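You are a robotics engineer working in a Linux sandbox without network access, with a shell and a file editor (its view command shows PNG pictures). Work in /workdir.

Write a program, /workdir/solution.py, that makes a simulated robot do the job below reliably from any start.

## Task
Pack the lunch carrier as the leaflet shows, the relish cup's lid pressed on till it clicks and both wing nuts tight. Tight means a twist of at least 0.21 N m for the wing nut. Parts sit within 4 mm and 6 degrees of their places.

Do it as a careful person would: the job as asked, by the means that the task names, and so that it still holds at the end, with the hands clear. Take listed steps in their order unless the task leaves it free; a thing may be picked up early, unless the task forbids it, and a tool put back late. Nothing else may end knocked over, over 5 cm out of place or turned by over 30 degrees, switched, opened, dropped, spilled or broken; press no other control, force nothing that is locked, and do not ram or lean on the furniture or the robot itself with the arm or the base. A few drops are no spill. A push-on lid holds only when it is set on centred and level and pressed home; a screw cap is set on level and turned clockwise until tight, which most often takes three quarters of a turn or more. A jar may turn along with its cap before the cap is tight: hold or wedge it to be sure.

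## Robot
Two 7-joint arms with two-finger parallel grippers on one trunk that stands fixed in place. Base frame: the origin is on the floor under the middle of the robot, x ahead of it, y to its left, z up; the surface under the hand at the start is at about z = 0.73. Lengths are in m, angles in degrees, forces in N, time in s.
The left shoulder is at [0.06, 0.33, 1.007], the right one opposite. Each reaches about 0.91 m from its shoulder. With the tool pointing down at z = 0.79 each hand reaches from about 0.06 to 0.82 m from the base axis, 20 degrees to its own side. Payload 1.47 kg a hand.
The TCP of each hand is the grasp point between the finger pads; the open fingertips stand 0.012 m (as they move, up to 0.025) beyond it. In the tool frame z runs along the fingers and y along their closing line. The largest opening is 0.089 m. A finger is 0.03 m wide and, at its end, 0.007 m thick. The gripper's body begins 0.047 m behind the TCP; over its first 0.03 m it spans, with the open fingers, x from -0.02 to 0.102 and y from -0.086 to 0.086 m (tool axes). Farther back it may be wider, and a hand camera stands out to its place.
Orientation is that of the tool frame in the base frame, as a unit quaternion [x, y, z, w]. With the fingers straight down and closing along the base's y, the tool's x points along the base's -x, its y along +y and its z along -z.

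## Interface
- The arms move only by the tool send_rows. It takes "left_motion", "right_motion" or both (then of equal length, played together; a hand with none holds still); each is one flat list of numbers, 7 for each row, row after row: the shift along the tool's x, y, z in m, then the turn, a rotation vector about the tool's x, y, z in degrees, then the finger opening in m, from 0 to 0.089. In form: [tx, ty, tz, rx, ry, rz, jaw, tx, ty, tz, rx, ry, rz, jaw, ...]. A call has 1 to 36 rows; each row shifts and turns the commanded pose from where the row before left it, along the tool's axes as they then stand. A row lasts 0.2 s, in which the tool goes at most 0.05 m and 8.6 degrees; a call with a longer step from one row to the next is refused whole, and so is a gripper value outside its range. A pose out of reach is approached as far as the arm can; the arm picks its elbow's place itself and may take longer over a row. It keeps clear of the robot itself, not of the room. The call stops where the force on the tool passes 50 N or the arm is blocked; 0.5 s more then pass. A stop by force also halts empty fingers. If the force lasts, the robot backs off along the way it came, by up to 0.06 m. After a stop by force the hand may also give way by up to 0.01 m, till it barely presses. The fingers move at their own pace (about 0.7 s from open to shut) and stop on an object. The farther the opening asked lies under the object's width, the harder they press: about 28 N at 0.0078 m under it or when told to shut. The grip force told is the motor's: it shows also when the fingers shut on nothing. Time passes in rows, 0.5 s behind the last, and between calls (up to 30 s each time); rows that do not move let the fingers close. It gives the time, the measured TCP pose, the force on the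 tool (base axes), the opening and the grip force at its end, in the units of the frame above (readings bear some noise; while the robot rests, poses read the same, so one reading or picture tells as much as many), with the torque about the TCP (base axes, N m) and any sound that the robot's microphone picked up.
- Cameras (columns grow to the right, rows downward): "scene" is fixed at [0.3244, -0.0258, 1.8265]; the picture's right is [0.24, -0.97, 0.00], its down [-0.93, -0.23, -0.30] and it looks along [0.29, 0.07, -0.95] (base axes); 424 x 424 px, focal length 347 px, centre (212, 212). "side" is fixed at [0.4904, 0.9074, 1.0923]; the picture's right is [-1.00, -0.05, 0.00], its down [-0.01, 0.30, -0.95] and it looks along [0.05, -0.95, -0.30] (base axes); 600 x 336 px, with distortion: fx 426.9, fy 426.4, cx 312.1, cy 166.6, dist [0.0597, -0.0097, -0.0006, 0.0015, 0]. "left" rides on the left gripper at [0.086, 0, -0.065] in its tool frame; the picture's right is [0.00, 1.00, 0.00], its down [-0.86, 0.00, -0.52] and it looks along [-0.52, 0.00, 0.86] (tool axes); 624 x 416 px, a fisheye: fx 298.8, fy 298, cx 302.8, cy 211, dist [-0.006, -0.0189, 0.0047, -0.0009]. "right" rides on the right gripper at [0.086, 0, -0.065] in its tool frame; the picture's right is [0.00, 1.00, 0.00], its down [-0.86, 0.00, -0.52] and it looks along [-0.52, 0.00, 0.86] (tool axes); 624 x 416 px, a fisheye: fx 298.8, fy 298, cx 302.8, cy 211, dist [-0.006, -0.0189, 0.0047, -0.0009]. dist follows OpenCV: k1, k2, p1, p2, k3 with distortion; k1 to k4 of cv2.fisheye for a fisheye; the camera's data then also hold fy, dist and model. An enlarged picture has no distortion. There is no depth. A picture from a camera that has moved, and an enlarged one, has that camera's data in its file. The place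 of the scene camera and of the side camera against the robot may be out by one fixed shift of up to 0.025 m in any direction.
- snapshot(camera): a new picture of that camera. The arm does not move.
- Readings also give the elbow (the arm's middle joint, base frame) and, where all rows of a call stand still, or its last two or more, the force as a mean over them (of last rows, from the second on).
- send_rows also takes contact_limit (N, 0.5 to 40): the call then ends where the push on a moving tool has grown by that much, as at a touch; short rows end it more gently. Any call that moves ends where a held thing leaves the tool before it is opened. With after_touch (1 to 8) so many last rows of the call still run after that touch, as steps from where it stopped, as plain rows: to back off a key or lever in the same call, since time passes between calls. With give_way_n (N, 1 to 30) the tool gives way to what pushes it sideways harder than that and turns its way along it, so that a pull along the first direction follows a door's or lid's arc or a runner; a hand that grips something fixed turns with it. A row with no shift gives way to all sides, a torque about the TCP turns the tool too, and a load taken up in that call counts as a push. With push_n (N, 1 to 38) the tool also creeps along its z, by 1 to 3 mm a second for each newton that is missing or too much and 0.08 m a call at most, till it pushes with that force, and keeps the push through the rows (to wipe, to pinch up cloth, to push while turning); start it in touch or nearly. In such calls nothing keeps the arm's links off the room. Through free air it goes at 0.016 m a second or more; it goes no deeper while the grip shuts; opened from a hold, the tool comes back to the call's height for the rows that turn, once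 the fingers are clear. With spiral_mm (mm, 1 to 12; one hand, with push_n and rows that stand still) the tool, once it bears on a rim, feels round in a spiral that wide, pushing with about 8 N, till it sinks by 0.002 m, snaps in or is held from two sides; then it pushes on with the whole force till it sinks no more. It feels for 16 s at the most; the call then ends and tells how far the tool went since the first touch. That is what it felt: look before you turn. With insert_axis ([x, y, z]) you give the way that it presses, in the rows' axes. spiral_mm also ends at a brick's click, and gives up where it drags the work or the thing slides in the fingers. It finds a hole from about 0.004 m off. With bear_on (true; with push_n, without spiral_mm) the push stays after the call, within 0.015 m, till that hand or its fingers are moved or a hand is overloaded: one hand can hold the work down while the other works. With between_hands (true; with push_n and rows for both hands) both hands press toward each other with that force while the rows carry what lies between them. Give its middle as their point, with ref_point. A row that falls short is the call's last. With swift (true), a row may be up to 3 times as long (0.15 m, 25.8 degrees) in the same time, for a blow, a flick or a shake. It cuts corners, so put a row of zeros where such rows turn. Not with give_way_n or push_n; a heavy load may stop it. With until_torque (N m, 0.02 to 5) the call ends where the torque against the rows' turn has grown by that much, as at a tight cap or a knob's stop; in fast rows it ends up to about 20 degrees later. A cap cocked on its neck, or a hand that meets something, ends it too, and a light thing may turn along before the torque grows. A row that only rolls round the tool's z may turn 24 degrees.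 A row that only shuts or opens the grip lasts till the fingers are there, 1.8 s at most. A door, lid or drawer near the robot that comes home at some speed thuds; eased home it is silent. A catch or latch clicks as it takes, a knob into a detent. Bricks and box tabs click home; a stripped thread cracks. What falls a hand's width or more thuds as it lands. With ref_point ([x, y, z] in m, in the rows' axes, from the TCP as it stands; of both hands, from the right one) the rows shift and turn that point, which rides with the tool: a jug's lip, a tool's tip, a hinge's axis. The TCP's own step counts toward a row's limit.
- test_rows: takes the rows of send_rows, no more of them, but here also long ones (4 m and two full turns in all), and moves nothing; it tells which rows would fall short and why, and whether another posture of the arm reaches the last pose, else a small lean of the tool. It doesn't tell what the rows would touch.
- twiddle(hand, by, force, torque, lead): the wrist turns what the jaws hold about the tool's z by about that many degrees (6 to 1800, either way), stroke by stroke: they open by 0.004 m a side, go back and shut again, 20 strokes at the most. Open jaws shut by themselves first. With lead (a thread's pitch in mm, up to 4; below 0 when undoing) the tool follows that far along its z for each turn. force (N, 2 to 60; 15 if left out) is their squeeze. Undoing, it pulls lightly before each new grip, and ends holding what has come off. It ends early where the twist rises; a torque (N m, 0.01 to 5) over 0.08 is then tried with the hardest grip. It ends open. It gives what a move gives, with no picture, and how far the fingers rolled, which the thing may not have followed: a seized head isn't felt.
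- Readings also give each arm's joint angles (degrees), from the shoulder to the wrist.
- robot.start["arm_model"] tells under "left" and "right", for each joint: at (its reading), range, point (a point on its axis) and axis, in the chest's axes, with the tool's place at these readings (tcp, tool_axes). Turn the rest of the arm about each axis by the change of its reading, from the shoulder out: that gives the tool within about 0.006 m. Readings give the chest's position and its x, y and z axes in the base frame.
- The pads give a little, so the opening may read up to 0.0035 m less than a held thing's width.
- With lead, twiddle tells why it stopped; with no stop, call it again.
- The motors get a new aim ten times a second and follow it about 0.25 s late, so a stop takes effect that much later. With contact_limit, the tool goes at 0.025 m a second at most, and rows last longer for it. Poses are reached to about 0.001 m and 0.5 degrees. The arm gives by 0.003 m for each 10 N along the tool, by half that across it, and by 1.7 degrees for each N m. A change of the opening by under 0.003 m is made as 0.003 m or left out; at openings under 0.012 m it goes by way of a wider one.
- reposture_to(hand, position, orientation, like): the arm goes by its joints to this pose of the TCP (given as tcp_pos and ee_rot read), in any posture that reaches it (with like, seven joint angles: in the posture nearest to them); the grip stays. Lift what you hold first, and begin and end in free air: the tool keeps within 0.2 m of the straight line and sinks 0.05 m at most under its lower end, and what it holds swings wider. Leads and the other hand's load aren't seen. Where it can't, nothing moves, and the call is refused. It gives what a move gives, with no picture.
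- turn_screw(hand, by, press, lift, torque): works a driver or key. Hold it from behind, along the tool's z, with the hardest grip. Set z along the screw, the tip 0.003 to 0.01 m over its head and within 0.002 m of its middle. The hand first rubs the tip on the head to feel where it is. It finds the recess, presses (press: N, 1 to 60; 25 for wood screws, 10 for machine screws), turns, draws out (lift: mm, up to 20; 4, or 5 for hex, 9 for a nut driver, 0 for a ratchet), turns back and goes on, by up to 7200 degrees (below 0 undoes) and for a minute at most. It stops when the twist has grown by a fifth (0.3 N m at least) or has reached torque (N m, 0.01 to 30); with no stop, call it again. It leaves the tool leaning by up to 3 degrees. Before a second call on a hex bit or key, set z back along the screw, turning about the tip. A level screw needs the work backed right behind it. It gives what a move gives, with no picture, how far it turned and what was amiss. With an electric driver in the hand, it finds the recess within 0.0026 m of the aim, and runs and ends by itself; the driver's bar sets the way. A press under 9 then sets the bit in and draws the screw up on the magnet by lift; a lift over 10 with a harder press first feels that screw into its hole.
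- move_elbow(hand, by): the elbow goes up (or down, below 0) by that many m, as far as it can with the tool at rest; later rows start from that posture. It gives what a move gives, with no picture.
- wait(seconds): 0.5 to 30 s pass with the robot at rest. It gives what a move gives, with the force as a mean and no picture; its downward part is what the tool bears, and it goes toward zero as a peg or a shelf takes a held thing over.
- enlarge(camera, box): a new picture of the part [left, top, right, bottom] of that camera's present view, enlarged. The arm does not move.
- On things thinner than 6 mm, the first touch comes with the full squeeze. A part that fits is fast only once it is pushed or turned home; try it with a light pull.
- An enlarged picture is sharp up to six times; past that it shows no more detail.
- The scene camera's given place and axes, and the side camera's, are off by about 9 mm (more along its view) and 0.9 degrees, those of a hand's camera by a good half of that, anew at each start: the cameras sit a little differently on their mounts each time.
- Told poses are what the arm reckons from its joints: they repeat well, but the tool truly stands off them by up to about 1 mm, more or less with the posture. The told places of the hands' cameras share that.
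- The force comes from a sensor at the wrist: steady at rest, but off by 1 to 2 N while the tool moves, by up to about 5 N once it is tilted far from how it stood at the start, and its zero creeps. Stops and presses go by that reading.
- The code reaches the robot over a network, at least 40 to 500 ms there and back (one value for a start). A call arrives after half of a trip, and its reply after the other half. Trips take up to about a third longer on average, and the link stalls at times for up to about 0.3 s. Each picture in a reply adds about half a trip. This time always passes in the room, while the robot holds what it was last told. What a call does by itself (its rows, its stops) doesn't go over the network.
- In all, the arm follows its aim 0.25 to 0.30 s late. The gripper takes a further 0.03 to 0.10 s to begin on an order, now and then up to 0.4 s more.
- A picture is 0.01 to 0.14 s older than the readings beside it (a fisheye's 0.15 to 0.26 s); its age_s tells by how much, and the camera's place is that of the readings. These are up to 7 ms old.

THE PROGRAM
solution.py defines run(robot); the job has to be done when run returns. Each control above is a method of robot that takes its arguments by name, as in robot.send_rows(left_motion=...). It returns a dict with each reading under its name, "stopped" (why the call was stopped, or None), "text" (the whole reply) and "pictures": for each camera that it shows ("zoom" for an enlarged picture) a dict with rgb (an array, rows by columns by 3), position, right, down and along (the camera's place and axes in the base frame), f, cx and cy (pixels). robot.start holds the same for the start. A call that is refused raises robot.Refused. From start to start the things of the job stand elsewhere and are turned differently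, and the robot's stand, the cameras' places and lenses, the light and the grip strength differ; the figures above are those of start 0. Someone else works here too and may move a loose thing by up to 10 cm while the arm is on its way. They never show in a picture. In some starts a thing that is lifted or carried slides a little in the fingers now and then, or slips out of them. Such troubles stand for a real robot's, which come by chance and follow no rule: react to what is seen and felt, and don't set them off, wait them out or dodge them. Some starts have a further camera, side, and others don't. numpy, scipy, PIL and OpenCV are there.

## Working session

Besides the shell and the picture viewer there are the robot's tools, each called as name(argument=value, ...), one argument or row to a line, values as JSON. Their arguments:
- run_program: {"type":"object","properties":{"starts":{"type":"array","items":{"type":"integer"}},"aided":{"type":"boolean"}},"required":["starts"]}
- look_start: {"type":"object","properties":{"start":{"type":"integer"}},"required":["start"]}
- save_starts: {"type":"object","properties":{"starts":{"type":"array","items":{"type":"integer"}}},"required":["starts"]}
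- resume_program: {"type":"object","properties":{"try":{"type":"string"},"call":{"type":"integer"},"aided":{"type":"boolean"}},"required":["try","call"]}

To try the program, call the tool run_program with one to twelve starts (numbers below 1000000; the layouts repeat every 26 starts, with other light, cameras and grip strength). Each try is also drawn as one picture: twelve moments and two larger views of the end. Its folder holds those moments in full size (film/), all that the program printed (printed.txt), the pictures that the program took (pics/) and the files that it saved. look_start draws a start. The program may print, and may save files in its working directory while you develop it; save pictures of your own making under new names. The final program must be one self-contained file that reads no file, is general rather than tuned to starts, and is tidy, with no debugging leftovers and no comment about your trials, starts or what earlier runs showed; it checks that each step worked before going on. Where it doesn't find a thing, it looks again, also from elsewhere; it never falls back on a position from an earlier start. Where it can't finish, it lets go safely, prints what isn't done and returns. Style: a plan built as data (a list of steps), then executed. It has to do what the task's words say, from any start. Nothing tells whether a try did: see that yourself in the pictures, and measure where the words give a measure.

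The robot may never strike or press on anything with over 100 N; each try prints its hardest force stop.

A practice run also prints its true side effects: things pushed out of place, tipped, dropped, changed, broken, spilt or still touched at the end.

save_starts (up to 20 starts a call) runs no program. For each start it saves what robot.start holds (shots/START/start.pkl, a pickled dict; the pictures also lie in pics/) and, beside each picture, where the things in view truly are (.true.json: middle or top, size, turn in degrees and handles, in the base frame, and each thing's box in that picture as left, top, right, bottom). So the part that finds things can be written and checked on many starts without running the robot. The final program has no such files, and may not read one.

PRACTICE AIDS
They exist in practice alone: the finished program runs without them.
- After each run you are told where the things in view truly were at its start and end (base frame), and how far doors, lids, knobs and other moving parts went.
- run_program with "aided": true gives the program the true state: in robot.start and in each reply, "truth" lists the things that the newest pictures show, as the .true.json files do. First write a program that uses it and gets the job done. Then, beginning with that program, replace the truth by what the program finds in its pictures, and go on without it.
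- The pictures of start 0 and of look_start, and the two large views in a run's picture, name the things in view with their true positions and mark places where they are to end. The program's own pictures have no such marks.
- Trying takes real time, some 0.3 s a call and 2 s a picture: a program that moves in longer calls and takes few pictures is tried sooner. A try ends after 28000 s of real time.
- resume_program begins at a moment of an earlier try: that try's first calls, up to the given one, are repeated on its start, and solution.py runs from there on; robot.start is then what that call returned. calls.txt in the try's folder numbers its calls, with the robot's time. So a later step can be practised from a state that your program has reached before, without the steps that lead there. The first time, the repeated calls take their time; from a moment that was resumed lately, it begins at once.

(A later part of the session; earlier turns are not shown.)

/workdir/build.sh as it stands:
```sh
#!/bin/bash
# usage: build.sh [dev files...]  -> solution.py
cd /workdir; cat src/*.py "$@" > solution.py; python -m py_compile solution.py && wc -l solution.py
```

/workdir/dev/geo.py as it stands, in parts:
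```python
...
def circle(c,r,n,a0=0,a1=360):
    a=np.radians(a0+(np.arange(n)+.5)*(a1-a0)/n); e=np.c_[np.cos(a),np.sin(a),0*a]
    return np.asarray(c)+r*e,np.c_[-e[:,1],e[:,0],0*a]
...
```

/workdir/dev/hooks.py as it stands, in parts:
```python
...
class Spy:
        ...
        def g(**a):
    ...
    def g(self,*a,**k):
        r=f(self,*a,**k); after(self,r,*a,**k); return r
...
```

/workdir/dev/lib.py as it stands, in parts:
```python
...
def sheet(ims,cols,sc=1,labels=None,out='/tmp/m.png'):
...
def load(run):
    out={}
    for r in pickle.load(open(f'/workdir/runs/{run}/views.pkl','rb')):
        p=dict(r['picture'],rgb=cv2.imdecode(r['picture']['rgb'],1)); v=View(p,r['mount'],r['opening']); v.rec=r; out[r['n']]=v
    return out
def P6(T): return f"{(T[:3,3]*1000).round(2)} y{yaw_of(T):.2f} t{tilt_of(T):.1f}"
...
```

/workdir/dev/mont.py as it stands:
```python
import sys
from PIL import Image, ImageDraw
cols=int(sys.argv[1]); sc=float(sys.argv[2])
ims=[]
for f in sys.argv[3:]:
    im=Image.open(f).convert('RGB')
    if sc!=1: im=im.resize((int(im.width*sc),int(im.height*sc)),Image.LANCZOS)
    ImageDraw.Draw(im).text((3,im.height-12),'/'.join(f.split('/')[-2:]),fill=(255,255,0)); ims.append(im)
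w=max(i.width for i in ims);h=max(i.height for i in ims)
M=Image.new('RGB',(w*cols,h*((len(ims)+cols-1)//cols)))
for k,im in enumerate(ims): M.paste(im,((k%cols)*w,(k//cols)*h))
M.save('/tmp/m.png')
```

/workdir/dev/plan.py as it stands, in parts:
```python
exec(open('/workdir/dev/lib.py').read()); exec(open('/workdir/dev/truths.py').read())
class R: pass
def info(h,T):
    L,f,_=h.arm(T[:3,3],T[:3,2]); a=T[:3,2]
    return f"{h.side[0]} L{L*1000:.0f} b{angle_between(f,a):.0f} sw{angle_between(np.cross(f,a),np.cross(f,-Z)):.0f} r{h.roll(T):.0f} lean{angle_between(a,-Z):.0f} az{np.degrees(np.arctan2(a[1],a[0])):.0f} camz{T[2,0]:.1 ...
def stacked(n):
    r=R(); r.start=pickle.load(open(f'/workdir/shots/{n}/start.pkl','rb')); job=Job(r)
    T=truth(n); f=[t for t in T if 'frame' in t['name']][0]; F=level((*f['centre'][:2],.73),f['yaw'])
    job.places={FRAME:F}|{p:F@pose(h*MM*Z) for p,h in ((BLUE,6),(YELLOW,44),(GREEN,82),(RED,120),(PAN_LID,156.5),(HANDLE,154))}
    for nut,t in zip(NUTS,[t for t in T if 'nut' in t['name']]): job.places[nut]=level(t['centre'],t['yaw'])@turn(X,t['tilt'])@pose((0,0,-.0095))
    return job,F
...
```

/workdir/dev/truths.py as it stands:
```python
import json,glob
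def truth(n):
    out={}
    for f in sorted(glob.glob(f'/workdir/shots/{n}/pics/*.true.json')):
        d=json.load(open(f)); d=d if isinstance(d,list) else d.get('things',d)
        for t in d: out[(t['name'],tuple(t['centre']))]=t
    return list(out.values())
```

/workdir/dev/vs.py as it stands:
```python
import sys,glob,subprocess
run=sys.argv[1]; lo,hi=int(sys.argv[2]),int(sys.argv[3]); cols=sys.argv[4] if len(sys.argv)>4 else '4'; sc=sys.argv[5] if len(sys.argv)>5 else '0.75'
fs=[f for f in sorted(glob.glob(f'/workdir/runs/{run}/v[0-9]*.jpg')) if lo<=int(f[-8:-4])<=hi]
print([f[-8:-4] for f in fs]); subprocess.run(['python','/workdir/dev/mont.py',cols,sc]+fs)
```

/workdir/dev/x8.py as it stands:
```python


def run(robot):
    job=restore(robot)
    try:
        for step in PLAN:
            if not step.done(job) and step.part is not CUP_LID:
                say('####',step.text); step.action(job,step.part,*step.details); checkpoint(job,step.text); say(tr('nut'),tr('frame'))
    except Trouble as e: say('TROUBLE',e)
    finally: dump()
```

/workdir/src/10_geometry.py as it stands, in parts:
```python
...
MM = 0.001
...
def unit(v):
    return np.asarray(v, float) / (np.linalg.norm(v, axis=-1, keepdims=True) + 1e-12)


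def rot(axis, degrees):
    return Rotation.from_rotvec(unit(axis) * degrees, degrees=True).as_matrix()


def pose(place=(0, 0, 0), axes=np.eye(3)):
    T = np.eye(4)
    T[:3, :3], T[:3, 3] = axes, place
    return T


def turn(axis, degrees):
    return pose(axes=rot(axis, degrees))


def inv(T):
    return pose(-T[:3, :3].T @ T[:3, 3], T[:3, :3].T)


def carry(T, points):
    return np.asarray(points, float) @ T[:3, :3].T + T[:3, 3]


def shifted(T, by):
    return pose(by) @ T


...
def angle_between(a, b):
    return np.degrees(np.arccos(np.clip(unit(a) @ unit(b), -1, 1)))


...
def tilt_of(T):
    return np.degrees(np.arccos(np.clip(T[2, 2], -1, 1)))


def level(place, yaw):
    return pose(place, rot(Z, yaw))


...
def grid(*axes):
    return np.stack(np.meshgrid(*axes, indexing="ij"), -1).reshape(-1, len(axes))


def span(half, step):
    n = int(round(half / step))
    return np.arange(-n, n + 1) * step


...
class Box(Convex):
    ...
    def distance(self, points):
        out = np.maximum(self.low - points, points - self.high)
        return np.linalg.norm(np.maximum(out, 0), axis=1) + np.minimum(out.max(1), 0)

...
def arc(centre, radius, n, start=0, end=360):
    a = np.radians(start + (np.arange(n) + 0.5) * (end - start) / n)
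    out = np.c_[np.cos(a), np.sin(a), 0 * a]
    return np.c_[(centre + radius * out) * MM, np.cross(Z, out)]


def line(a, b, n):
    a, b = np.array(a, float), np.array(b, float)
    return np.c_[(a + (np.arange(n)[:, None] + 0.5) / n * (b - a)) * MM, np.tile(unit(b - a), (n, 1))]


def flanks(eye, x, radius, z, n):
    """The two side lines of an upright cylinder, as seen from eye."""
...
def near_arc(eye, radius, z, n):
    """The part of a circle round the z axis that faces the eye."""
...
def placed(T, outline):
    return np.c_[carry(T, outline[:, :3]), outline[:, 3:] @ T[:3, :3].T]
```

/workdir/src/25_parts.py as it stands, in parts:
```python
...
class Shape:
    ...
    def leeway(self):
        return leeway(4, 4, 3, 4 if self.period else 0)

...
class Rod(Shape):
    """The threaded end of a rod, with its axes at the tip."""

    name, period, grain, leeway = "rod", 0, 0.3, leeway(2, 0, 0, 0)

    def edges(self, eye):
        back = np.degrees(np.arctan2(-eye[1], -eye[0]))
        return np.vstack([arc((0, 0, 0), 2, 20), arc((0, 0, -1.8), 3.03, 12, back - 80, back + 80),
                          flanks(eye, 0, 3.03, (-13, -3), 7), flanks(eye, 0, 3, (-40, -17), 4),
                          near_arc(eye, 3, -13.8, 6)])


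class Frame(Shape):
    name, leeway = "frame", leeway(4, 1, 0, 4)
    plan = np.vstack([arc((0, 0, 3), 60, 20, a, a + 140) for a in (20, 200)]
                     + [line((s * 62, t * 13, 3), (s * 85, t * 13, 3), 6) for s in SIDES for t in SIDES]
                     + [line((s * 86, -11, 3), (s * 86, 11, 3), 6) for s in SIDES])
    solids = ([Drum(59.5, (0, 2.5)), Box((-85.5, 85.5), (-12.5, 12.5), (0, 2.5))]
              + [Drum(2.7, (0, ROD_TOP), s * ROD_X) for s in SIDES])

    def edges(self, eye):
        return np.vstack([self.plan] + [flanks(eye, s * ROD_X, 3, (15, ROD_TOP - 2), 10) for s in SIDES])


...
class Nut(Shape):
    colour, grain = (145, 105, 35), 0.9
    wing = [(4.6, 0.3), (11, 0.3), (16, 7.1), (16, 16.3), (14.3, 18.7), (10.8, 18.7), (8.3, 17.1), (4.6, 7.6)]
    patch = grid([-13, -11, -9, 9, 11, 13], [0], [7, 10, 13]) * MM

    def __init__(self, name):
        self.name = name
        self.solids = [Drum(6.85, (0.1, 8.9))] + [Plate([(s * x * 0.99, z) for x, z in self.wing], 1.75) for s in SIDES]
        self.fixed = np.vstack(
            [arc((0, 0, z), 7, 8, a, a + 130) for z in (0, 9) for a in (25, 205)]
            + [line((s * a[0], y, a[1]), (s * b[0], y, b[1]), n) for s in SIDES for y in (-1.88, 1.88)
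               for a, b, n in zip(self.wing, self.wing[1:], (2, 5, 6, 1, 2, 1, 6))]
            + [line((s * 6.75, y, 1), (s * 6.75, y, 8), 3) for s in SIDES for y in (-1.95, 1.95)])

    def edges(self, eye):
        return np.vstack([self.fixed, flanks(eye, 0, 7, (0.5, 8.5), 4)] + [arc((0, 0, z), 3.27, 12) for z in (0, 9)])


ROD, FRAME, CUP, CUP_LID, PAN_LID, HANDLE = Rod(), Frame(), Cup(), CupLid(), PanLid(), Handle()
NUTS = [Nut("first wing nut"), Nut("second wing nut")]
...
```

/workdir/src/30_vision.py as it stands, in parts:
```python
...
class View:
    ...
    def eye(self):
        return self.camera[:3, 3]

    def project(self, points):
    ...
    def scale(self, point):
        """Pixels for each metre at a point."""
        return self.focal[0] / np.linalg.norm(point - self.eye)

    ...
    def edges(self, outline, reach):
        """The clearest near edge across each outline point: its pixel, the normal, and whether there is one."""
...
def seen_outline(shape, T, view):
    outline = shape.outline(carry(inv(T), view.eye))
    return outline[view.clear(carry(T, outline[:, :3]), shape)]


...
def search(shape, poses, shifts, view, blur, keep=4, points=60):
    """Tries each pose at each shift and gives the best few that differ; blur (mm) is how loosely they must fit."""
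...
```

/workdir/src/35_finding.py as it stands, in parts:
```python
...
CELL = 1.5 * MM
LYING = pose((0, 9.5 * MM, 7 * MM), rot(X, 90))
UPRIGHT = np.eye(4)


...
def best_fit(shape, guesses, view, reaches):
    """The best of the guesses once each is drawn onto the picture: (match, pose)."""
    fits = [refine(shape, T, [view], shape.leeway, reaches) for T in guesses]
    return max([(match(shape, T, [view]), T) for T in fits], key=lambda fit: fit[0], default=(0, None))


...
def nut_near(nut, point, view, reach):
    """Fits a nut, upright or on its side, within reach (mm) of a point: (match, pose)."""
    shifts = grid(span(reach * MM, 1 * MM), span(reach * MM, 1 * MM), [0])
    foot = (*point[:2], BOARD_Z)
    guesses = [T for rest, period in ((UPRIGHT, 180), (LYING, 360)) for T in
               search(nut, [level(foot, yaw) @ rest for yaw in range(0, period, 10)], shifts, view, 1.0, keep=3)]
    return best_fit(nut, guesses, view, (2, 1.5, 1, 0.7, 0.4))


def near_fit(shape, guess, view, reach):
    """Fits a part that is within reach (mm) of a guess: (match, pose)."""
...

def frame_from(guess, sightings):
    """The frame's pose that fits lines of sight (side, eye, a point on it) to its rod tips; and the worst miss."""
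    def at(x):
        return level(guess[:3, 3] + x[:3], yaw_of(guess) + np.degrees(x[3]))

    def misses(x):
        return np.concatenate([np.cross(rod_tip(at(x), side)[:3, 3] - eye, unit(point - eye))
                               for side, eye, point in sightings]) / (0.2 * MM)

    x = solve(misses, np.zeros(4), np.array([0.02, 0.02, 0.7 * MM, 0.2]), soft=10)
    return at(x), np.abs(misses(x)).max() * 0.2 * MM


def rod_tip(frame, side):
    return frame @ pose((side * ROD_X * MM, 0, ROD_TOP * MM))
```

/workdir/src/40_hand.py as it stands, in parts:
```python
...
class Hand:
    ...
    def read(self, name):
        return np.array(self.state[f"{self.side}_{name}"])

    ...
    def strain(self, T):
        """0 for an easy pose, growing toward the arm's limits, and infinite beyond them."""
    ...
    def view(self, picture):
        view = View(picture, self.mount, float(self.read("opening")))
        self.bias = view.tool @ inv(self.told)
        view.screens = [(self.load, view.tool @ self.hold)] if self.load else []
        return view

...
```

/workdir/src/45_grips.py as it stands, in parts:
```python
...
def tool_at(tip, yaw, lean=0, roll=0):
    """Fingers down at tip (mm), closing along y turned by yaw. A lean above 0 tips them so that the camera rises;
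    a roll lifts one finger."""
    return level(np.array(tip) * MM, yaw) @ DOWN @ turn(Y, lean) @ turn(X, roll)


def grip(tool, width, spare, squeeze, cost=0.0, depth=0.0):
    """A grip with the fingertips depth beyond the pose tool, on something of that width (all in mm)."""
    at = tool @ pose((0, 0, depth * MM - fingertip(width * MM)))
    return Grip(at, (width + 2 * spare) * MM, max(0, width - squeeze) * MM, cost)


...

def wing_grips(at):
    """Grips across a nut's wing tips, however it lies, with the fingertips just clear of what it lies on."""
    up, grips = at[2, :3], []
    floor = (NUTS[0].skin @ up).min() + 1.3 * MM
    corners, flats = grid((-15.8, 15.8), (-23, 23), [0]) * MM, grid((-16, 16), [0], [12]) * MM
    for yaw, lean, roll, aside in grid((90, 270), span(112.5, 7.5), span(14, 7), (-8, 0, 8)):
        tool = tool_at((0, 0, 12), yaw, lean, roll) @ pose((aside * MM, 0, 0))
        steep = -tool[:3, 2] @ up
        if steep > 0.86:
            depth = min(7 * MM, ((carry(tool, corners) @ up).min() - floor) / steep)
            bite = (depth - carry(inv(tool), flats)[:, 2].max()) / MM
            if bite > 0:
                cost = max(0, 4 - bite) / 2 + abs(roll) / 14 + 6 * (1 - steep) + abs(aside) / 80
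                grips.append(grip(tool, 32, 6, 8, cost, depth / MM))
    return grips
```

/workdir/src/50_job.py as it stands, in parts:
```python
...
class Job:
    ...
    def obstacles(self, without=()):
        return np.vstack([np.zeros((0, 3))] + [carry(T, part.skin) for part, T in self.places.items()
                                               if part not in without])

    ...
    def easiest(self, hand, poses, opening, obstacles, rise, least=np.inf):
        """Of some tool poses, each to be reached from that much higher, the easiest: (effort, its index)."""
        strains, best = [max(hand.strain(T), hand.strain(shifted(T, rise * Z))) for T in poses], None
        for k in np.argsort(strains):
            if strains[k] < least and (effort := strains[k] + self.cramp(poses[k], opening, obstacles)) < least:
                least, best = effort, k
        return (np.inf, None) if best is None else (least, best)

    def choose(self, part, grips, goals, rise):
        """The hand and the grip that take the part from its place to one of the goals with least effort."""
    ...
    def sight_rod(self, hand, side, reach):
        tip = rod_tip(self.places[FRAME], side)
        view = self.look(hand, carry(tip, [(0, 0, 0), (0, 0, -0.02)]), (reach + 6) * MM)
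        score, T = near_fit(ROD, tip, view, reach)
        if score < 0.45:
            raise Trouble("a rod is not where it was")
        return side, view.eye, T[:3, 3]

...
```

```bash
cd /workdir && tail -9 runs/025_start6/log.txt | cut -c1-330; python dev/vs.py 025_start6 400 445 4 0.7
```

```text
422 641.5 send_rows r rows1 {} tcp=[0.6375, -0.2281, 0.7691] ee_=[0.909, 0.401, -0.015, 0.112] for=[0.1, 0.6, -0.1] wri=[-0.11, 0.01, 0.02] ope=0.032 gra=22.4 joi=[12.8, 36.9, 1.1, 99.9, -19.7, 44.3, -19.7] 
423 642.9 send_rows r rows4 {} tcp=[0.6373, -0.227, 0.7944] ee_=[0.909, 0.401, -0.015, 0.112] for=[0.1, 0.6, -0.4] wri=[-0.09, 0.01, 0.0] ope=0.032 gra=23.0 joi=[12.6, 34.3, 1.6, 99.6, -19.0, 47.2, -20.6] 
424 644.1 wait r rows0 {'seconds': 0.5} tcp=[0.6374, -0.2271, 0.7942] ee_=[0.909, 0.401, -0.015, 0.112] for=[0.2, 0.6, -0.5] wri=[-0.09, 0.01, 0.0] ope=0.032 gra=23.0 joi=[12.6, 34.3, 1.5, 99.6, -19.0, 47.2, -20.6] 
426 652.6 send_rows r rows36 {} tcp=[0.617, -0.1235, 1.0841] ee_=[0.731, -0.318, -0.375, -0.473] for=[-2.1, -0.9, -0.3] wri=[0.04, -0.12, -0.36] ope=0.032 gra=23.3 joi=[-9.6, 32.7, 9.1, 77.8, 64.7, 98.0, 38.3] 
427 656.3 send_rows r rows15 {} tcp=[0.609, -0.0837, 1.1086] ee_=[-0.52, 0.41, 0.599, 0.45] for=[-3.0, -1.2, -0.8] wri=[0.05, 0.05, -0.5] ope=0.032 gra=22.9 joi=[-11.6, 36.0, 14.8, 84.4, 81.8, 101.6, 63.0] 
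428 657.2 send_rows r rows1 {} tcp=[0.609, -0.0838, 1.1083] ee_=[-0.519, 0.411, 0.599, 0.451] for=[-3.1, -1.2, -0.7] wri=[0.05, 0.05, -0.51] ope=0.032 gra=22.5 joi=[-11.6, 36.0, 14.8, 84.4, 81.7, 101.6, 62.9] 
429 664.2 send_rows r rows25 {'contact_limit': 6} tcp=[0.5789, -0.1141, 0.9938] ee_=[-0.52, 0.411, 0.599, 0.45] for=[-3.0, -1.2, -0.2] wri=[-0.03, 0.04, -0.49] ope=0.032 gra=22.8 joi=[-13.8, 41.1, 12.5, 93.5, 76.2, 103.1, 48.5] 
430 665.2 send_rows r rows2 {'contact_limit': 6} tcp=[0.5787, -0.1139, 0.9837] ee_=[-0.52, 0.411, 0.599, 0.45] for=[-3.0, -1.1, -0.3] wri=[-0.01, 0.03, -0.5] ope=0.032 gra=22.8 joi=[-13.7, 42.1, 12.3, 93.3, 75.8, 102.9, 47.6] 
431 666.4 wait r rows0 {'seconds': 0.5} tcp=[0.5787, -0.1139, 0.984] ee_=[-0.52, 0.41, 0.599, 0.45] for=[-3.0, -1.1, -0.3] wri=[-0.01, 0.03, -0.5] ope=0.032 gra=22.7 joi=[-13.7, 42.1, 12.3, 93.3, 75.8, 102.9, 47.6] 
['0407', '0408', '0409', '0414', '0418', '0425', '0432']
```

View /tmp/m.png

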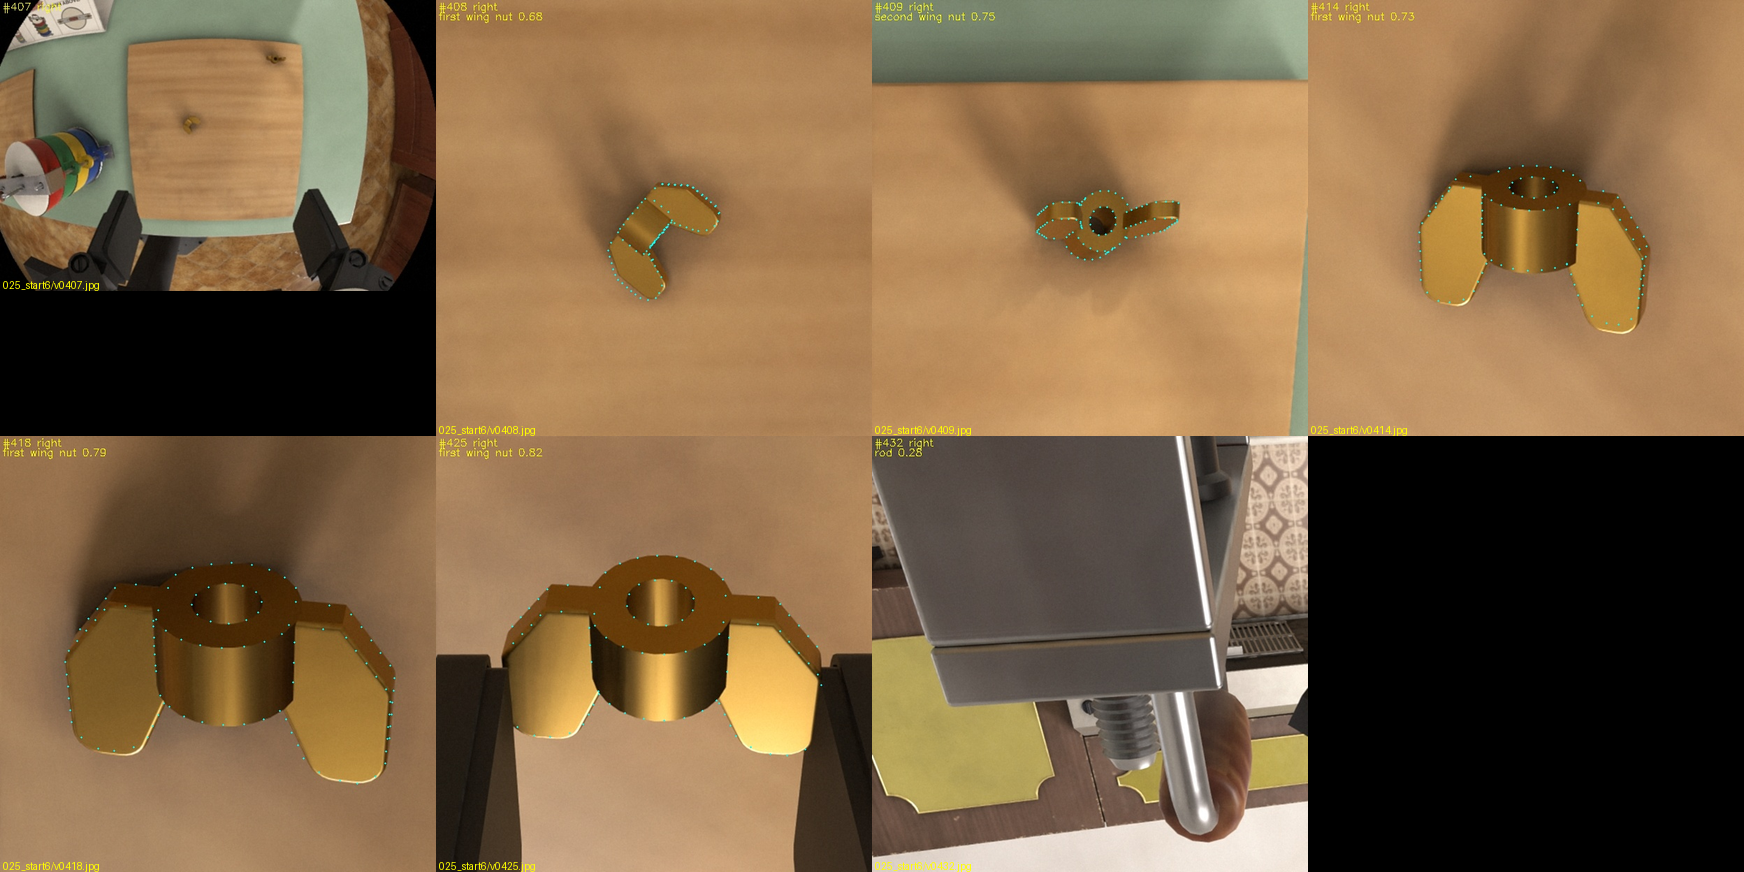

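```bash
cd /workdir && cat > /tmp/d.py <<'EOF'
exec(open('/workdir/dev/lib.py').read())
V=load('025_start6'); v=V[432]; q,T,px=v.rec['fits']['rod']; print(P6(T), v.eye*1000, v.rgb.shape, v.scale(T[:3,3]))
T0=level((.6006,-.0606,.9298),0)
c=v.project(T0[:3,3]).astype(int); print(c)
im=v.rgb[c[1]-140:c[1]+60,c[0]-100:c[0]+100]; im=cv2.resize(im,None,fx=5,fy=5,interpolation=cv2.INTER_CUBIC); im2=im.copy()
for u,w in (v.project(placed(T0,ROD.edges(carry(inv(T0),v.eye)))[:,:3])-(c[0]-100,c[1]-140)+.5)*5: cv2.circle(im2,(int(u),int(w)),3,(0,255,255),-1)
sheet([im,im2],2,.85)
EOF
python /tmp/d.py
```

```text
[600.   -56.99 929.85] y97.14 t0.0 [ 594.19 -163.74  894.42] (624, 624, 3) 11993.99775031792
[364 461]
```

View /tmp/m.png

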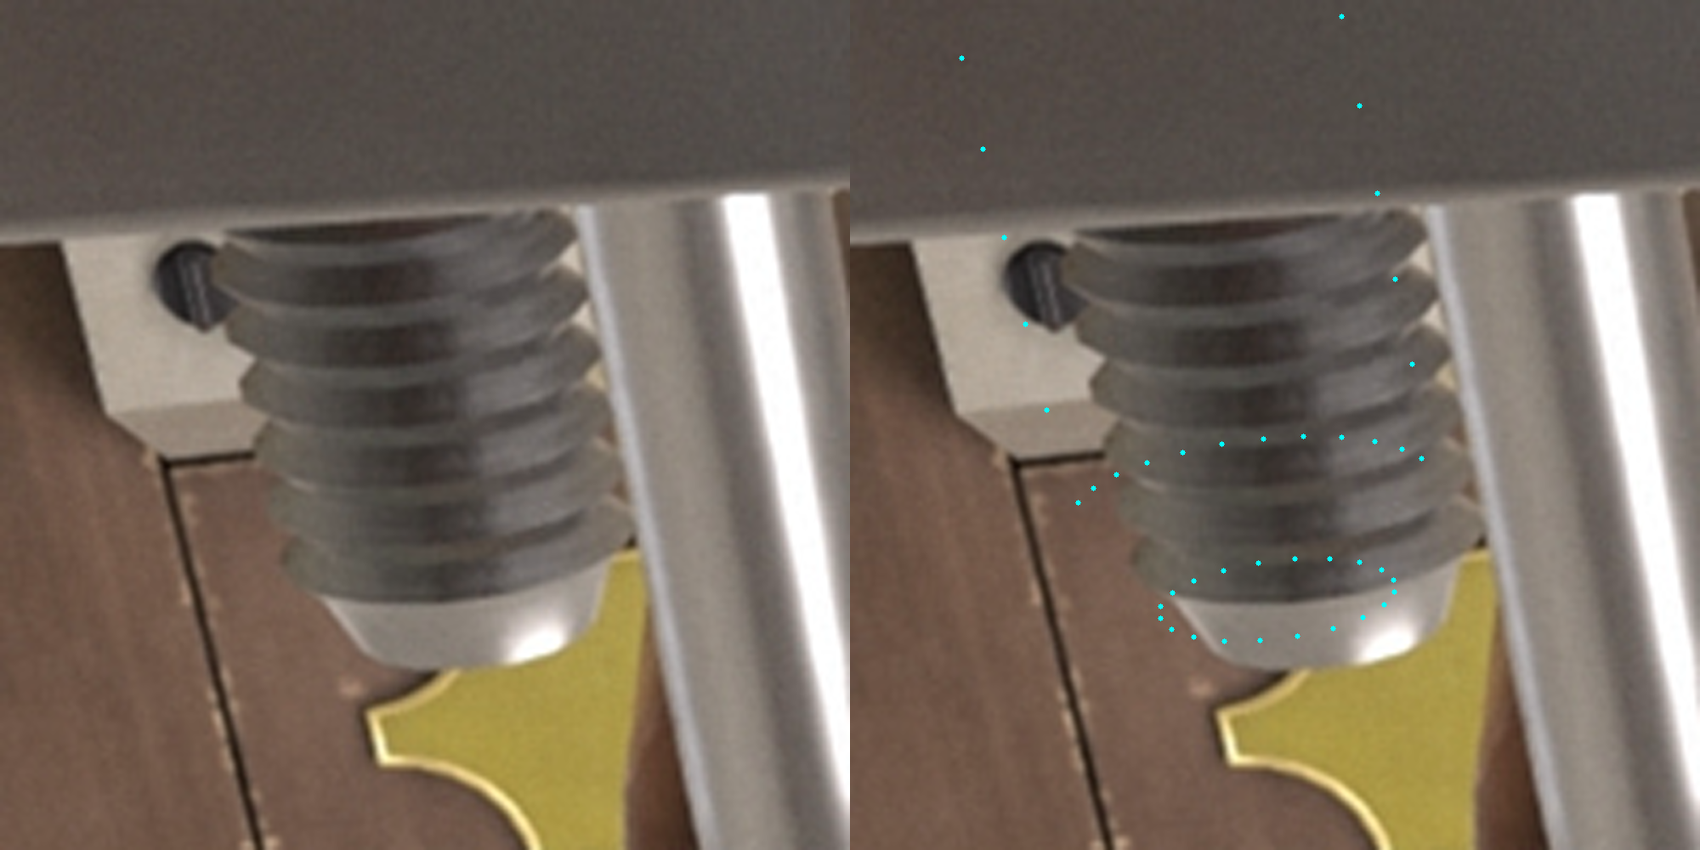

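```bash
cd /workdir && python - <<'EOF'
def sub(f,a,b,n=1):
    s=open(f).read(); assert a in s,(f,a); open(f,'w').write(s.replace(a,b,n))
def cut(f,a,b,new):
    s=open(f).read(); i=s.index(a); j=s.index(b,i); open(f,'w').write(s[:i]+new+s[j:])
cut('src/25_parts.py','    name, period, grain, leeway = "rod"','class Frame','''    name, period, grain, leeway = "rod", 0, 0.3, leeway(1, 1, 0, 0)
    profile = [(2, 0), (2.45, -1)] + [ring for k in range(1, 7) for ring in ((3.02, -k - 0.5), (2.55, -k - 1))]

    def edges(self, eye):
        front = np.degrees(np.arctan2(eye[1], eye[0]))
        if angle_between(eye, Z) < 60:
            return np.vstack([arc((0, 0, 0), 2, 20), arc((0, 0, -1.8), 3.03, 12, front + 100, front + 260),
                              flanks(eye, 0, 3.03, (-13, -3), 7), flanks(eye, 0, 3, (-40, -17), 4),
                              near_arc(eye, 3, -13.8, 6)])
        across = rot(Z, front) @ Y
        teeth = [line(s * r * across + z * Z, s * r2 * across + z2 * Z, 4 if z == 0 else 1)
                 for s in SIDES for (r, z), (r2, z2) in zip(self.profile, self.profile[1:])]
        top = front if eye[2] < 0 else front + 180
        return np.vstack(teeth + [arc((0, 0, 0), 2, 10, top - 70, top + 70)]
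                         + [arc((0, 0, z), r, 3, front - 60, front + 60) for r, z in self.profile[2::2]])


''')
sub('src/25_parts.py','''    colour, grain = (145, 105, 35), 0.9
''','''    colour, grain, leeway = (145, 105, 35), 0.9, leeway(4, 4, 5, 10)
''')
sub('src/35_finding.py','''LYING = pose((0, 9.5 * MM, 7 * MM), rot(X, 90))
UPRIGHT = np.eye(4)
''','''NUT_RESTS = [(np.eye(4), 180)] + [(pose((0, 9.5 * MM, 7 * MM), rot(X, 90) @ rot(Z, roll)), 360) for roll in (-15, 0, 15)]
''')
sub('src/35_finding.py',"in ((UPRIGHT, 180), (LYING, 360)) for T in","in NUT_RESTS for T in")
sub('src/35_finding.py',"shifts, view, 1.0, keep=3)]","shifts, view, 1.0, keep=2)]")
sub('src/35_finding.py','def frame_from','''def rod_near(tip, view, reach):
    """Fits a rod's tip that is seen within reach (mm) of a guess, without trying to tell its distance."""
    across = unit(np.cross(Z, view.eye - tip[:3, 3]))
    plane = np.array([across, np.cross(across, unit(view.eye - tip[:3, 3]))])
    guesses = search(ROD, [tip], grid(span(reach, 0.15), span(reach, 0.15)) @ plane * MM, view, 0.15, points=90)
    return best_fit(ROD, guesses, view, (0.3, 0.18, 0.1, 0.06))


def frame_from''')
sub('src/50_job.py',"near_fit(ROD, tip, view, reach)","rod_near(tip, view, reach)")
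EOF
cat > /tmp/d.py <<'EOF'
exec(open('/workdir/dev/lib.py').read())
V=load('025_start6'); v=V[432]
T0=level((.6006,-.0606,.9298),97); v.screens=[(HANDLE,level((.5914,.0128,.884),97.2))]
q,T=rod_near(T0,v,5); print(q,P6(T))
across = unit(np.cross(Z, v.eye - T0[:3, 3])); plane = np.array([across, np.cross(across, unit(v.eye - T0[:3, 3]))])
for G in search(ROD, [T0], grid(span(5, 0.15), span(5, 0.15)) @ plane * MM, v, 0.15, points=90,keep=6): print(best_fit(ROD,[G],v,(0.3, 0.18, 0.1, 0.06))[0], plane@(G-T)[:3,3]*1000)
c=v.project(T[:3,3]).astype(int)
im=v.rgb[c[1]-140:c[1]+60,c[0]-100:c[0]+100]; im=cv2.resize(im,None,fx=5,fy=5,interpolation=cv2.INTER_CUBIC); im2=im.copy()
for u,w in (v.project(placed(T,seen_outline(ROD,T,v))[:,:3])-(c[0]-100,c[1]-140)+.5)*5: cv2.circle(im2,(int(u),int(w)),3,(0,255,255),-1)
sheet([im2],1,.85)
import glob
for run in ('012_start6','014_start6','016_start6','018_start6','008_start0','008_start11','008_start15','009_start21'):
  try: V=load(run)
  except Exception as e: continue
  for n,v in V.items():
    if 'rod' in v.rec['fits']:
        q0,T0,_=v.rec['fits']['rod']; q,T=rod_near(shifted(T0,(.002,-.003,0)),v,7)
        print(run,n,f"{q0:.2f} {q:.2f} off {np.linalg.norm(np.cross(T[:3,3]-T0[:3,3],unit(v.eye-T0[:3,3])))*1000:.2f} el {90-angle_between(v.eye-T[:3,3],Z):.0f}")
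V=load('025_start6')
q,T=nut_near(NUTS[0],np.array([.648,-.224]),V[408],8); print(q,P6(T),np.degrees(np.arcsin(T[2,0])))
for n in (414,418): q,T=near_fit(NUTS[0],T,V[n],12 if n==414 else 4); print(q,P6(T),np.degrees(np.arcsin(T[2,0])))
EOF
python /tmp/d.py
```

```text
0.6122551116455978 [599.88 -61.31 930.16] y97.00 t0.0
0.6122551116455978 [ 0.08 -0.01]
0.5607439408486854 [0.08 0.89]
0.47078022022138155 [-0.07  1.94]
0.453152231798311 [-0.07  2.84]
0.364850402360429 [ 0.08 -1.96]
0.378969099105697 [ 0.08 -0.91]
012_start6 39 0.75 0.75 off 0.00 el 81
012_start6 43 0.78 0.79 off 0.00 el 81
012_start6 50 0.80 0.79 off 0.03 el 62
012_start6 79 0.72 0.72 off 0.00 el 81
012_start6 83 0.88 0.88 off 0.00 el 81
012_start6 89 0.72 0.72 off 0.01 el 67
012_start6 128 0.68 0.68 off 0.01 el 77
012_start6 132 0.81 0.81 off 0.00 el 80
012_start6 138 0.71 0.63 off 0.03 el 62
012_start6 168 0.81 0.81 off 0.00 el 80
012_start6 172 0.84 0.84 off 0.00 el 80
012_start6 178 0.79 0.66 off 0.01 el 66
016_start6 381 0.74 0.74 off 0.00 el 72
016_start6 385 0.67 0.67 off 0.00 el 72
016_start6 397 0.82 0.82 off 0.00 el 87
018_start6 429 0.85 0.84 off 0.01 el 86
018_start6 433 0.85 0.82 off 0.00 el 85
018_start6 439 0.76 0.62 off 0.01 el 61
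0.817825254387352 [ 656.08 -216.74  745.74] y-40.99 t90.8 17.841163323585995
0.8476887151728504 [ 654.86 -216.9   744.68] y-40.56 t90.3 17.56411599790119
0.7954475167175057 [ 654.85 -216.59  744.84] y-40.57 t90.3 18.812674458761514
```

View /tmp/m.png

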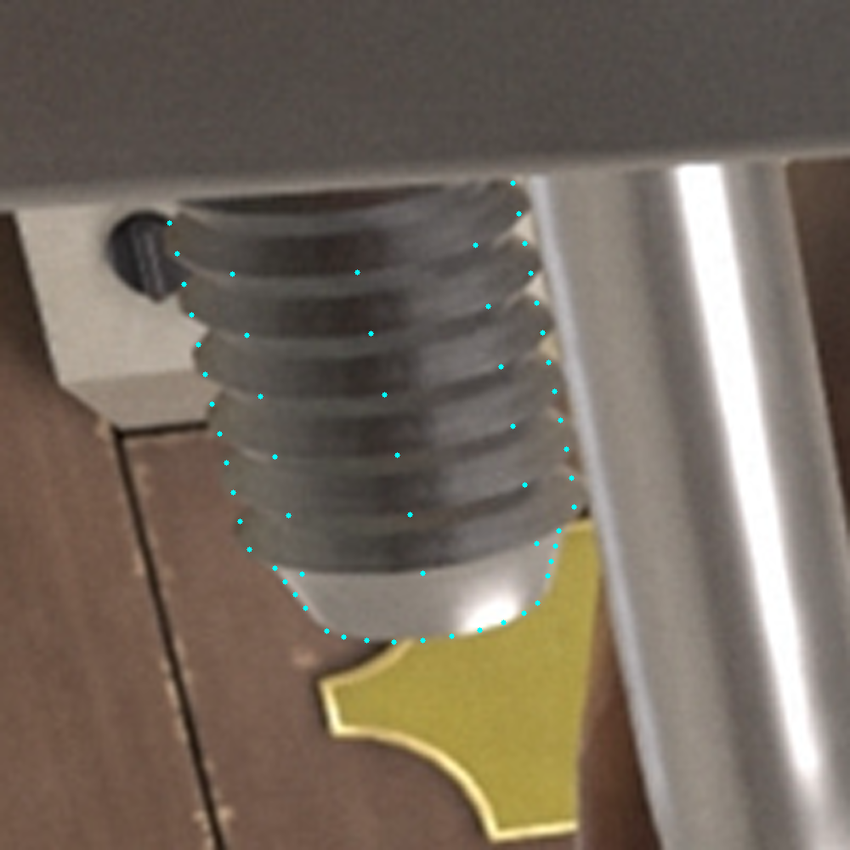

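```bash
cd /workdir && sed -i 's/for roll in (-15, 0, 15)/for roll in (-17, 0, 17)/' src/35_finding.py && sed -i 's/4 if z == 0 else 1/5 if z == 0 else 1/; s/2, 10, top - 70, top + 70/2, 14, top - 70, top + 70/' src/25_parts.py && sed -i 's/.min() + 1.3 \* MM/.min() + 1.8 * MM/; s/grid((-15.8, 15.8), (-23, 23), \[0\])/grid((-15.8, 15.8), (-25, 25), [0])/; s/span(14, 7), (-8, 0, 8)/span(18, 6), (-8, 0, 8)/; s#abs(roll) / 14#abs(roll) / 18#' src/45_grips.py && ./build.sh dev/hooks.py runs/016_start6/ck_402.txt dev/x8.py
```

```text
1605 solution.py
```

resume_program(
  try="016_start6",
  call=402,
  aided=true,
)

```text
start 6: the program ran to its end; ended at 621 s after 6 calls; force stops 0; side effects: none; picture: runs/026_start6/film.png
truly, at the start (base frame, m): carrier frame middle [0.59, 0.013, 0.83], turned -83.0 degrees; blue lunch pan middle [0.588, -0.349, 0.759], turned 91.0 degrees; yellow lunch pan middle [0.51, 0.429, 0.759], turned 137.0 degrees; green lunch pan middle [0.53, -0.188, 0.759], turned 178.0 degrees; red lunch pan middle [0.56, 0.23, 0.759], turned 0.0 degrees; relish cup middle [0.77, 0.29, 0.75], turned -90.0 degrees; lunch pan lid middle [0.733, 0.385, 0.751], turned -90.0 degrees; carrier handle middle [0.735, -0.21, 0.778], turned -90.0 degrees; relish cup lid middle [0.735, 0.188, 0.744], turned -90.0 degrees; wing nut middle [0.649, -0.225, 0.745], turned -40.0 degrees; wing nut middle [0.76, -0.365, 0.747], turned -90.0 degrees; parts board middle [0.63, 0.305, 0.734], turned -90.0 degrees
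truly, at the end (base frame, m): carrier frame middle [0.59, 0.013, 0.83], turned -83.0 degrees; blue lunch pan middle [0.591, 0.012, 0.757], turned -83.0 degrees; yellow lunch pan middle [0.59, 0.013, 0.795], turned -82.0 degrees; green lunch pan middle [0.591, 0.013, 0.833], turned -83.0 degrees; red lunch pan middle [0.591, 0.012, 0.871], turned -83.0 degrees; lunch pan lid middle [0.592, 0.012, 0.9], turned 170.0 degrees; carrier handle middle [0.591, 0.012, 0.925], turned -83.0 degrees; wing nut middle [0.648, -0.224, 0.745], turned -40.0 degrees; wing nut middle [0.76, -0.365, 0.747], turned -90.0 degrees; parts board middle [0.63, -0.265, 0.734], turned -90.0 degrees; parts board middle [0.63, 0.305, 0.734], turned -90.0 degrees
[402 0s] #### set the first wing nut on a rod
[408 619s] TROUBLE there is no free way to take the first wing nut
```

```bash
cd /workdir && python - <<'EOF'
s=open('src/45_grips.py').read()
i=s.index('def wing_grips')
s=s[:i]+'''def wing_grips(at):
    """Grips across a nut's wing tips, however it lies, with the fingertips just clear of what it lies on."""
    up, grips = at[2, :3], []
    floor = (NUTS[0].skin @ up).min() + 1 * MM
    corners = np.vstack([grid((-15.8, 15.8), (-23, 23), [0]), grid((-15.8, 15.8), (-28, 28), [-0.9])]) * MM
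    wing_ends = [grid([16 * side], (-1.9, 1.9), (10, 14)) * MM for side in SIDES]
    for yaw, lean, roll, aside in grid((90, 270), span(112.5, 7.5), span(18, 6), (-8, 0, 8)):
        tool = tool_at((0, 0, 12), yaw, lean, roll) @ pose((aside * MM, 0, 0))
        steep = -tool[:3, 2] @ up
        if steep > 0.86:
            depth = min(7 * MM, ((carry(tool, corners) @ up).min() - floor) / steep)
            bite = (depth - max(carry(inv(tool), end)[:, 2].min() for end in wing_ends)) / MM
            if bite > 0.5:
                cost = max(0, 4 - bite) + (roll / 18) ** 2 + 6 * (1 - steep) + abs(aside) / 80
                grips.append(grip(tool, 32, 5, 8, cost, depth / MM))
    return grips
'''
open('src/45_grips.py','w').write(s)
EOF
cat > dev/plan2.py <<'EOF'
__name__='x'; exec(open('/workdir/dev/plan.py').read())
roll=float(sys.argv[1])
for n in range(26):
    job,F=stacked(n); t0=time.time(); free=list(SIDES); out=f"{n:2d}"
    for nut in NUTS:
        if tilt_of(job.places[nut])>45: job.places[nut]=job.places[nut]@turn(Z,roll)
    for nut in NUTS:
        goals=[level(rod_tip(F,s)[:3,3]-.0046*Z,y) for s in free for y in range(0,360,15)]
        try: h,g=job.choose(nut,wing_grips,goals,.03)
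        except Trouble as e: out+=' NONE'; job.places[nut]=goals[0]; free.pop(0); continue
        at=job.places.pop(nut); c,k=job.easiest(h,[G@g.at for G in goals],g.opening,job.obstacles(),.03)
        out+=f" | g{g.cost:.1f} s{h.strain(at@g.at):.1f} put c{c:.1f} {info(h,goals[k]@g.at)}"; job.places[nut]=goals[k]; free.pop(k//24)
    print(out,round(time.time()-t0))
EOF
python dev/plan2.py 18 > /tmp/a.txt & cd /workdir; python dev/plan2.py -18 > /tmp/b.txt; wait; cat /tmp/a.txt; grep NONE /tmp/b.txt; ./build.sh dev/hooks.py runs/016_start6/ck_402.txt dev/x8.py
```

```text
 0 | g2.5 s0.3 put c0.4 r L458 b91 sw89 r36 lean90 az87 camz-1.0 s0.0 | g2.5 s0.1 put c0.9 r L547 b92 sw88 r-46 lean90 az-33 camz-1.0 s0.0 3
 1 | g2.5 s0.7 put c1.1 r L507 b89 sw91 r-138 lean90 az102 camz1.0 s0.4 | g4.3 s0.9 put c3.2 r L616 b94 sw105 r-48 lean104 az-19 camz-1.0 s1.1 1
 2 | g2.5 s0.1 put c1.0 r L489 b91 sw89 r-140 lean90 az102 camz1.0 s0.4 | g2.5 s0.1 put c1.7 r L578 b87 sw93 r-51 lean90 az-18 camz-1.0 s0.9 3
 3 | g2.5 s0.4 put c0.4 r L503 b100 sw79 r40 lean90 az102 camz-1.0 s0.0 NONE 1
 4 | g2.5 s0.1 put c0.5 r L421 b94 sw83 r33 lean90 az87 camz-1.0 s0.0 | g3.3 s0.7 put c1.4 r L569 b108 sw83 r136 lean97 az-48 camz1.0 s0.3 2
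 5 | g3.5 s0.9 put c0.5 r L507 b105 sw83 r39 lean97 az93 camz-1.0 s0.0 | g2.5 s0.1 put c0.9 r L572 b102 sw80 r-49 lean90 az-48 camz-1.0 s0.0 3
 6 | g2.5 s0.3 put c0.4 r L540 b99 sw81 r45 lean90 az102 camz-1.0 s0.0 | g2.2 s1.6 put c0.6 r L585 b68 sw27 r-66 lean25 az-31 camz-0.4 s0.0 2
 7 | g3.5 s0.8 put c1.6 r L478 b110 sw73 r-145 lean97 az108 camz1.0 s0.4 | g2.7 s0.0 put c1.7 r L596 b106 sw78 r-53 lean90 az-57 camz-1.0 s0.0 5
 8 | g2.7 s0.2 put c0.5 r L476 b96 sw82 r38 lean90 az93 camz-1.0 s0.0 | g2.5 s0.0 put c1.1 r L596 b104 sw80 r127 lean90 az-48 camz1.0 s0.3 3
 9 NONE | g2.5 s0.2 put c0.4 r L540 b99 sw81 r45 lean90 az102 camz-1.0 s0.0 1
10 | g0.1 s0.0 put c0.2 r L567 b71 sw0 r-61 lean0 az-90 camz-0.0 s0.0 | g2.7 s0.4 put c0.4 r L506 b100 sw78 r40 lean90 az93 camz-1.0 s0.0 2
11 | g-0.0 s0.0 put c0.3 r L483 b63 sw0 r37 lean0 az180 camz-0.0 s0.0 | g2.5 s0.3 put c0.9 r L561 b97 sw84 r48 lean90 az102 camz-1.0 s0.0 2
12 | g2.5 s0.4 put c0.9 r L547 b116 sw63 r-41 lean90 az-63 camz-1.0 s0.1 | g4.2 s0.5 put c3.3 r L628 b109 sw71 r-61 lean83 az-63 camz-1.0 s0.7 4
13 | g2.5 s0.1 put c1.1 r L573 b94 sw86 r-130 lean90 az102 camz1.0 s0.3 | g3.3 s0.5 put c1.2 r L577 b112 sw71 r-47 lean90 az-51 camz-1.0 s0.5 4
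14 | g4.3 s0.7 put c0.9 r L542 b124 sw69 r-33 lean104 az-64 camz-1.0 s0.1 | g3.3 s0.3 put c1.2 r L557 b104 sw86 r-133 lean97 az102 camz1.0 s0.3 2
15 | g2.5 s0.1 put c1.3 r L565 b95 sw85 r47 lean90 az102 camz-1.0 s0.0 | g2.5 s0.5 put c1.2 r L565 b82 sw97 r-48 lean90 az-18 camz-1.0 s0.4 2
16 | g2.5 s0.0 put c0.8 r L472 b91 sw89 r-142 lean90 az87 camz1.0 s0.4 | g4.3 s0.9 put c1.6 r L560 b103 sw97 r-38 lean104 az-34 camz-1.0 s0.2 2
17 | g2.5 s0.0 put c1.1 r L565 b90 sw90 r-131 lean90 az102 camz1.0 s0.3 | g3.3 s0.9 put c2.1 r L587 b117 sw75 r134 lean97 az-48 camz1.0 s1.2 3
18 | g2.7 s0.5 put c0.8 r L462 b98 sw79 r36 lean90 az108 camz-1.0 s0.0 | g2.5 s0.0 put c2.1 r L626 b105 sw81 r60 lean90 az117 camz-1.0 s0.7 5
19 | g2.3 s0.9 put c2.1 r L420 b75 sw75 r-143 lean69 az86 camz0.9 s0.4 | g2.7 s0.0 put c0.6 r L592 b114 sw71 r-50 lean90 az-57 camz-1.0 s0.0 2
20 | g2.5 s0.1 put c0.8 r L469 b91 sw89 r-143 lean90 az87 camz1.0 s0.4 | g2.2 s1.4 put c0.6 r L590 b74 sw26 r-56 lean25 az-46 camz-0.4 s0.0 2
21 | g2.5 s0.2 put c0.5 r L457 b88 sw92 r36 lean90 az87 camz-1.0 s0.1 | g4.3 s0.9 put c3.2 r L565 b85 sw76 r-58 lean76 az-34 camz-1.0 s0.0 2
22 | g2.5 s0.0 put c0.4 r L574 b110 sw73 r48 lean90 az117 camz-1.0 s0.0 NONE 1
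23 | g3.5 s0.7 put c1.6 r L616 b95 sw95 r57 lean97 az108 camz-1.0 s0.6 | g2.5 s0.3 put c1.6 r L401 b76 sw113 r29 lean90 az87 camz-1.0 s0.8 5
24 | g3.3 s0.9 put c1.0 r L597 b97 sw93 r54 lean97 az102 camz-1.0 s0.1 | g0.2 s0.2 put c0.4 r L504 b58 sw6 r45 lean8 az-0 camz0.1 s0.0 2
25 | g3.3 s0.7 put c1.4 r L508 b87 sw83 r41 lean83 az102 camz-1.0 s0.0 | g0.3 s0.2 put c0.4 r L577 b61 sw1 r-44 lean10 az51 camz0.1 s0.0 1
18 NONE | g2.4 s0.0 put c0.9 r L397 b89 sw92 r31 lean90 az93 camz-1.0 s0.1 1
1606 solution.py
```

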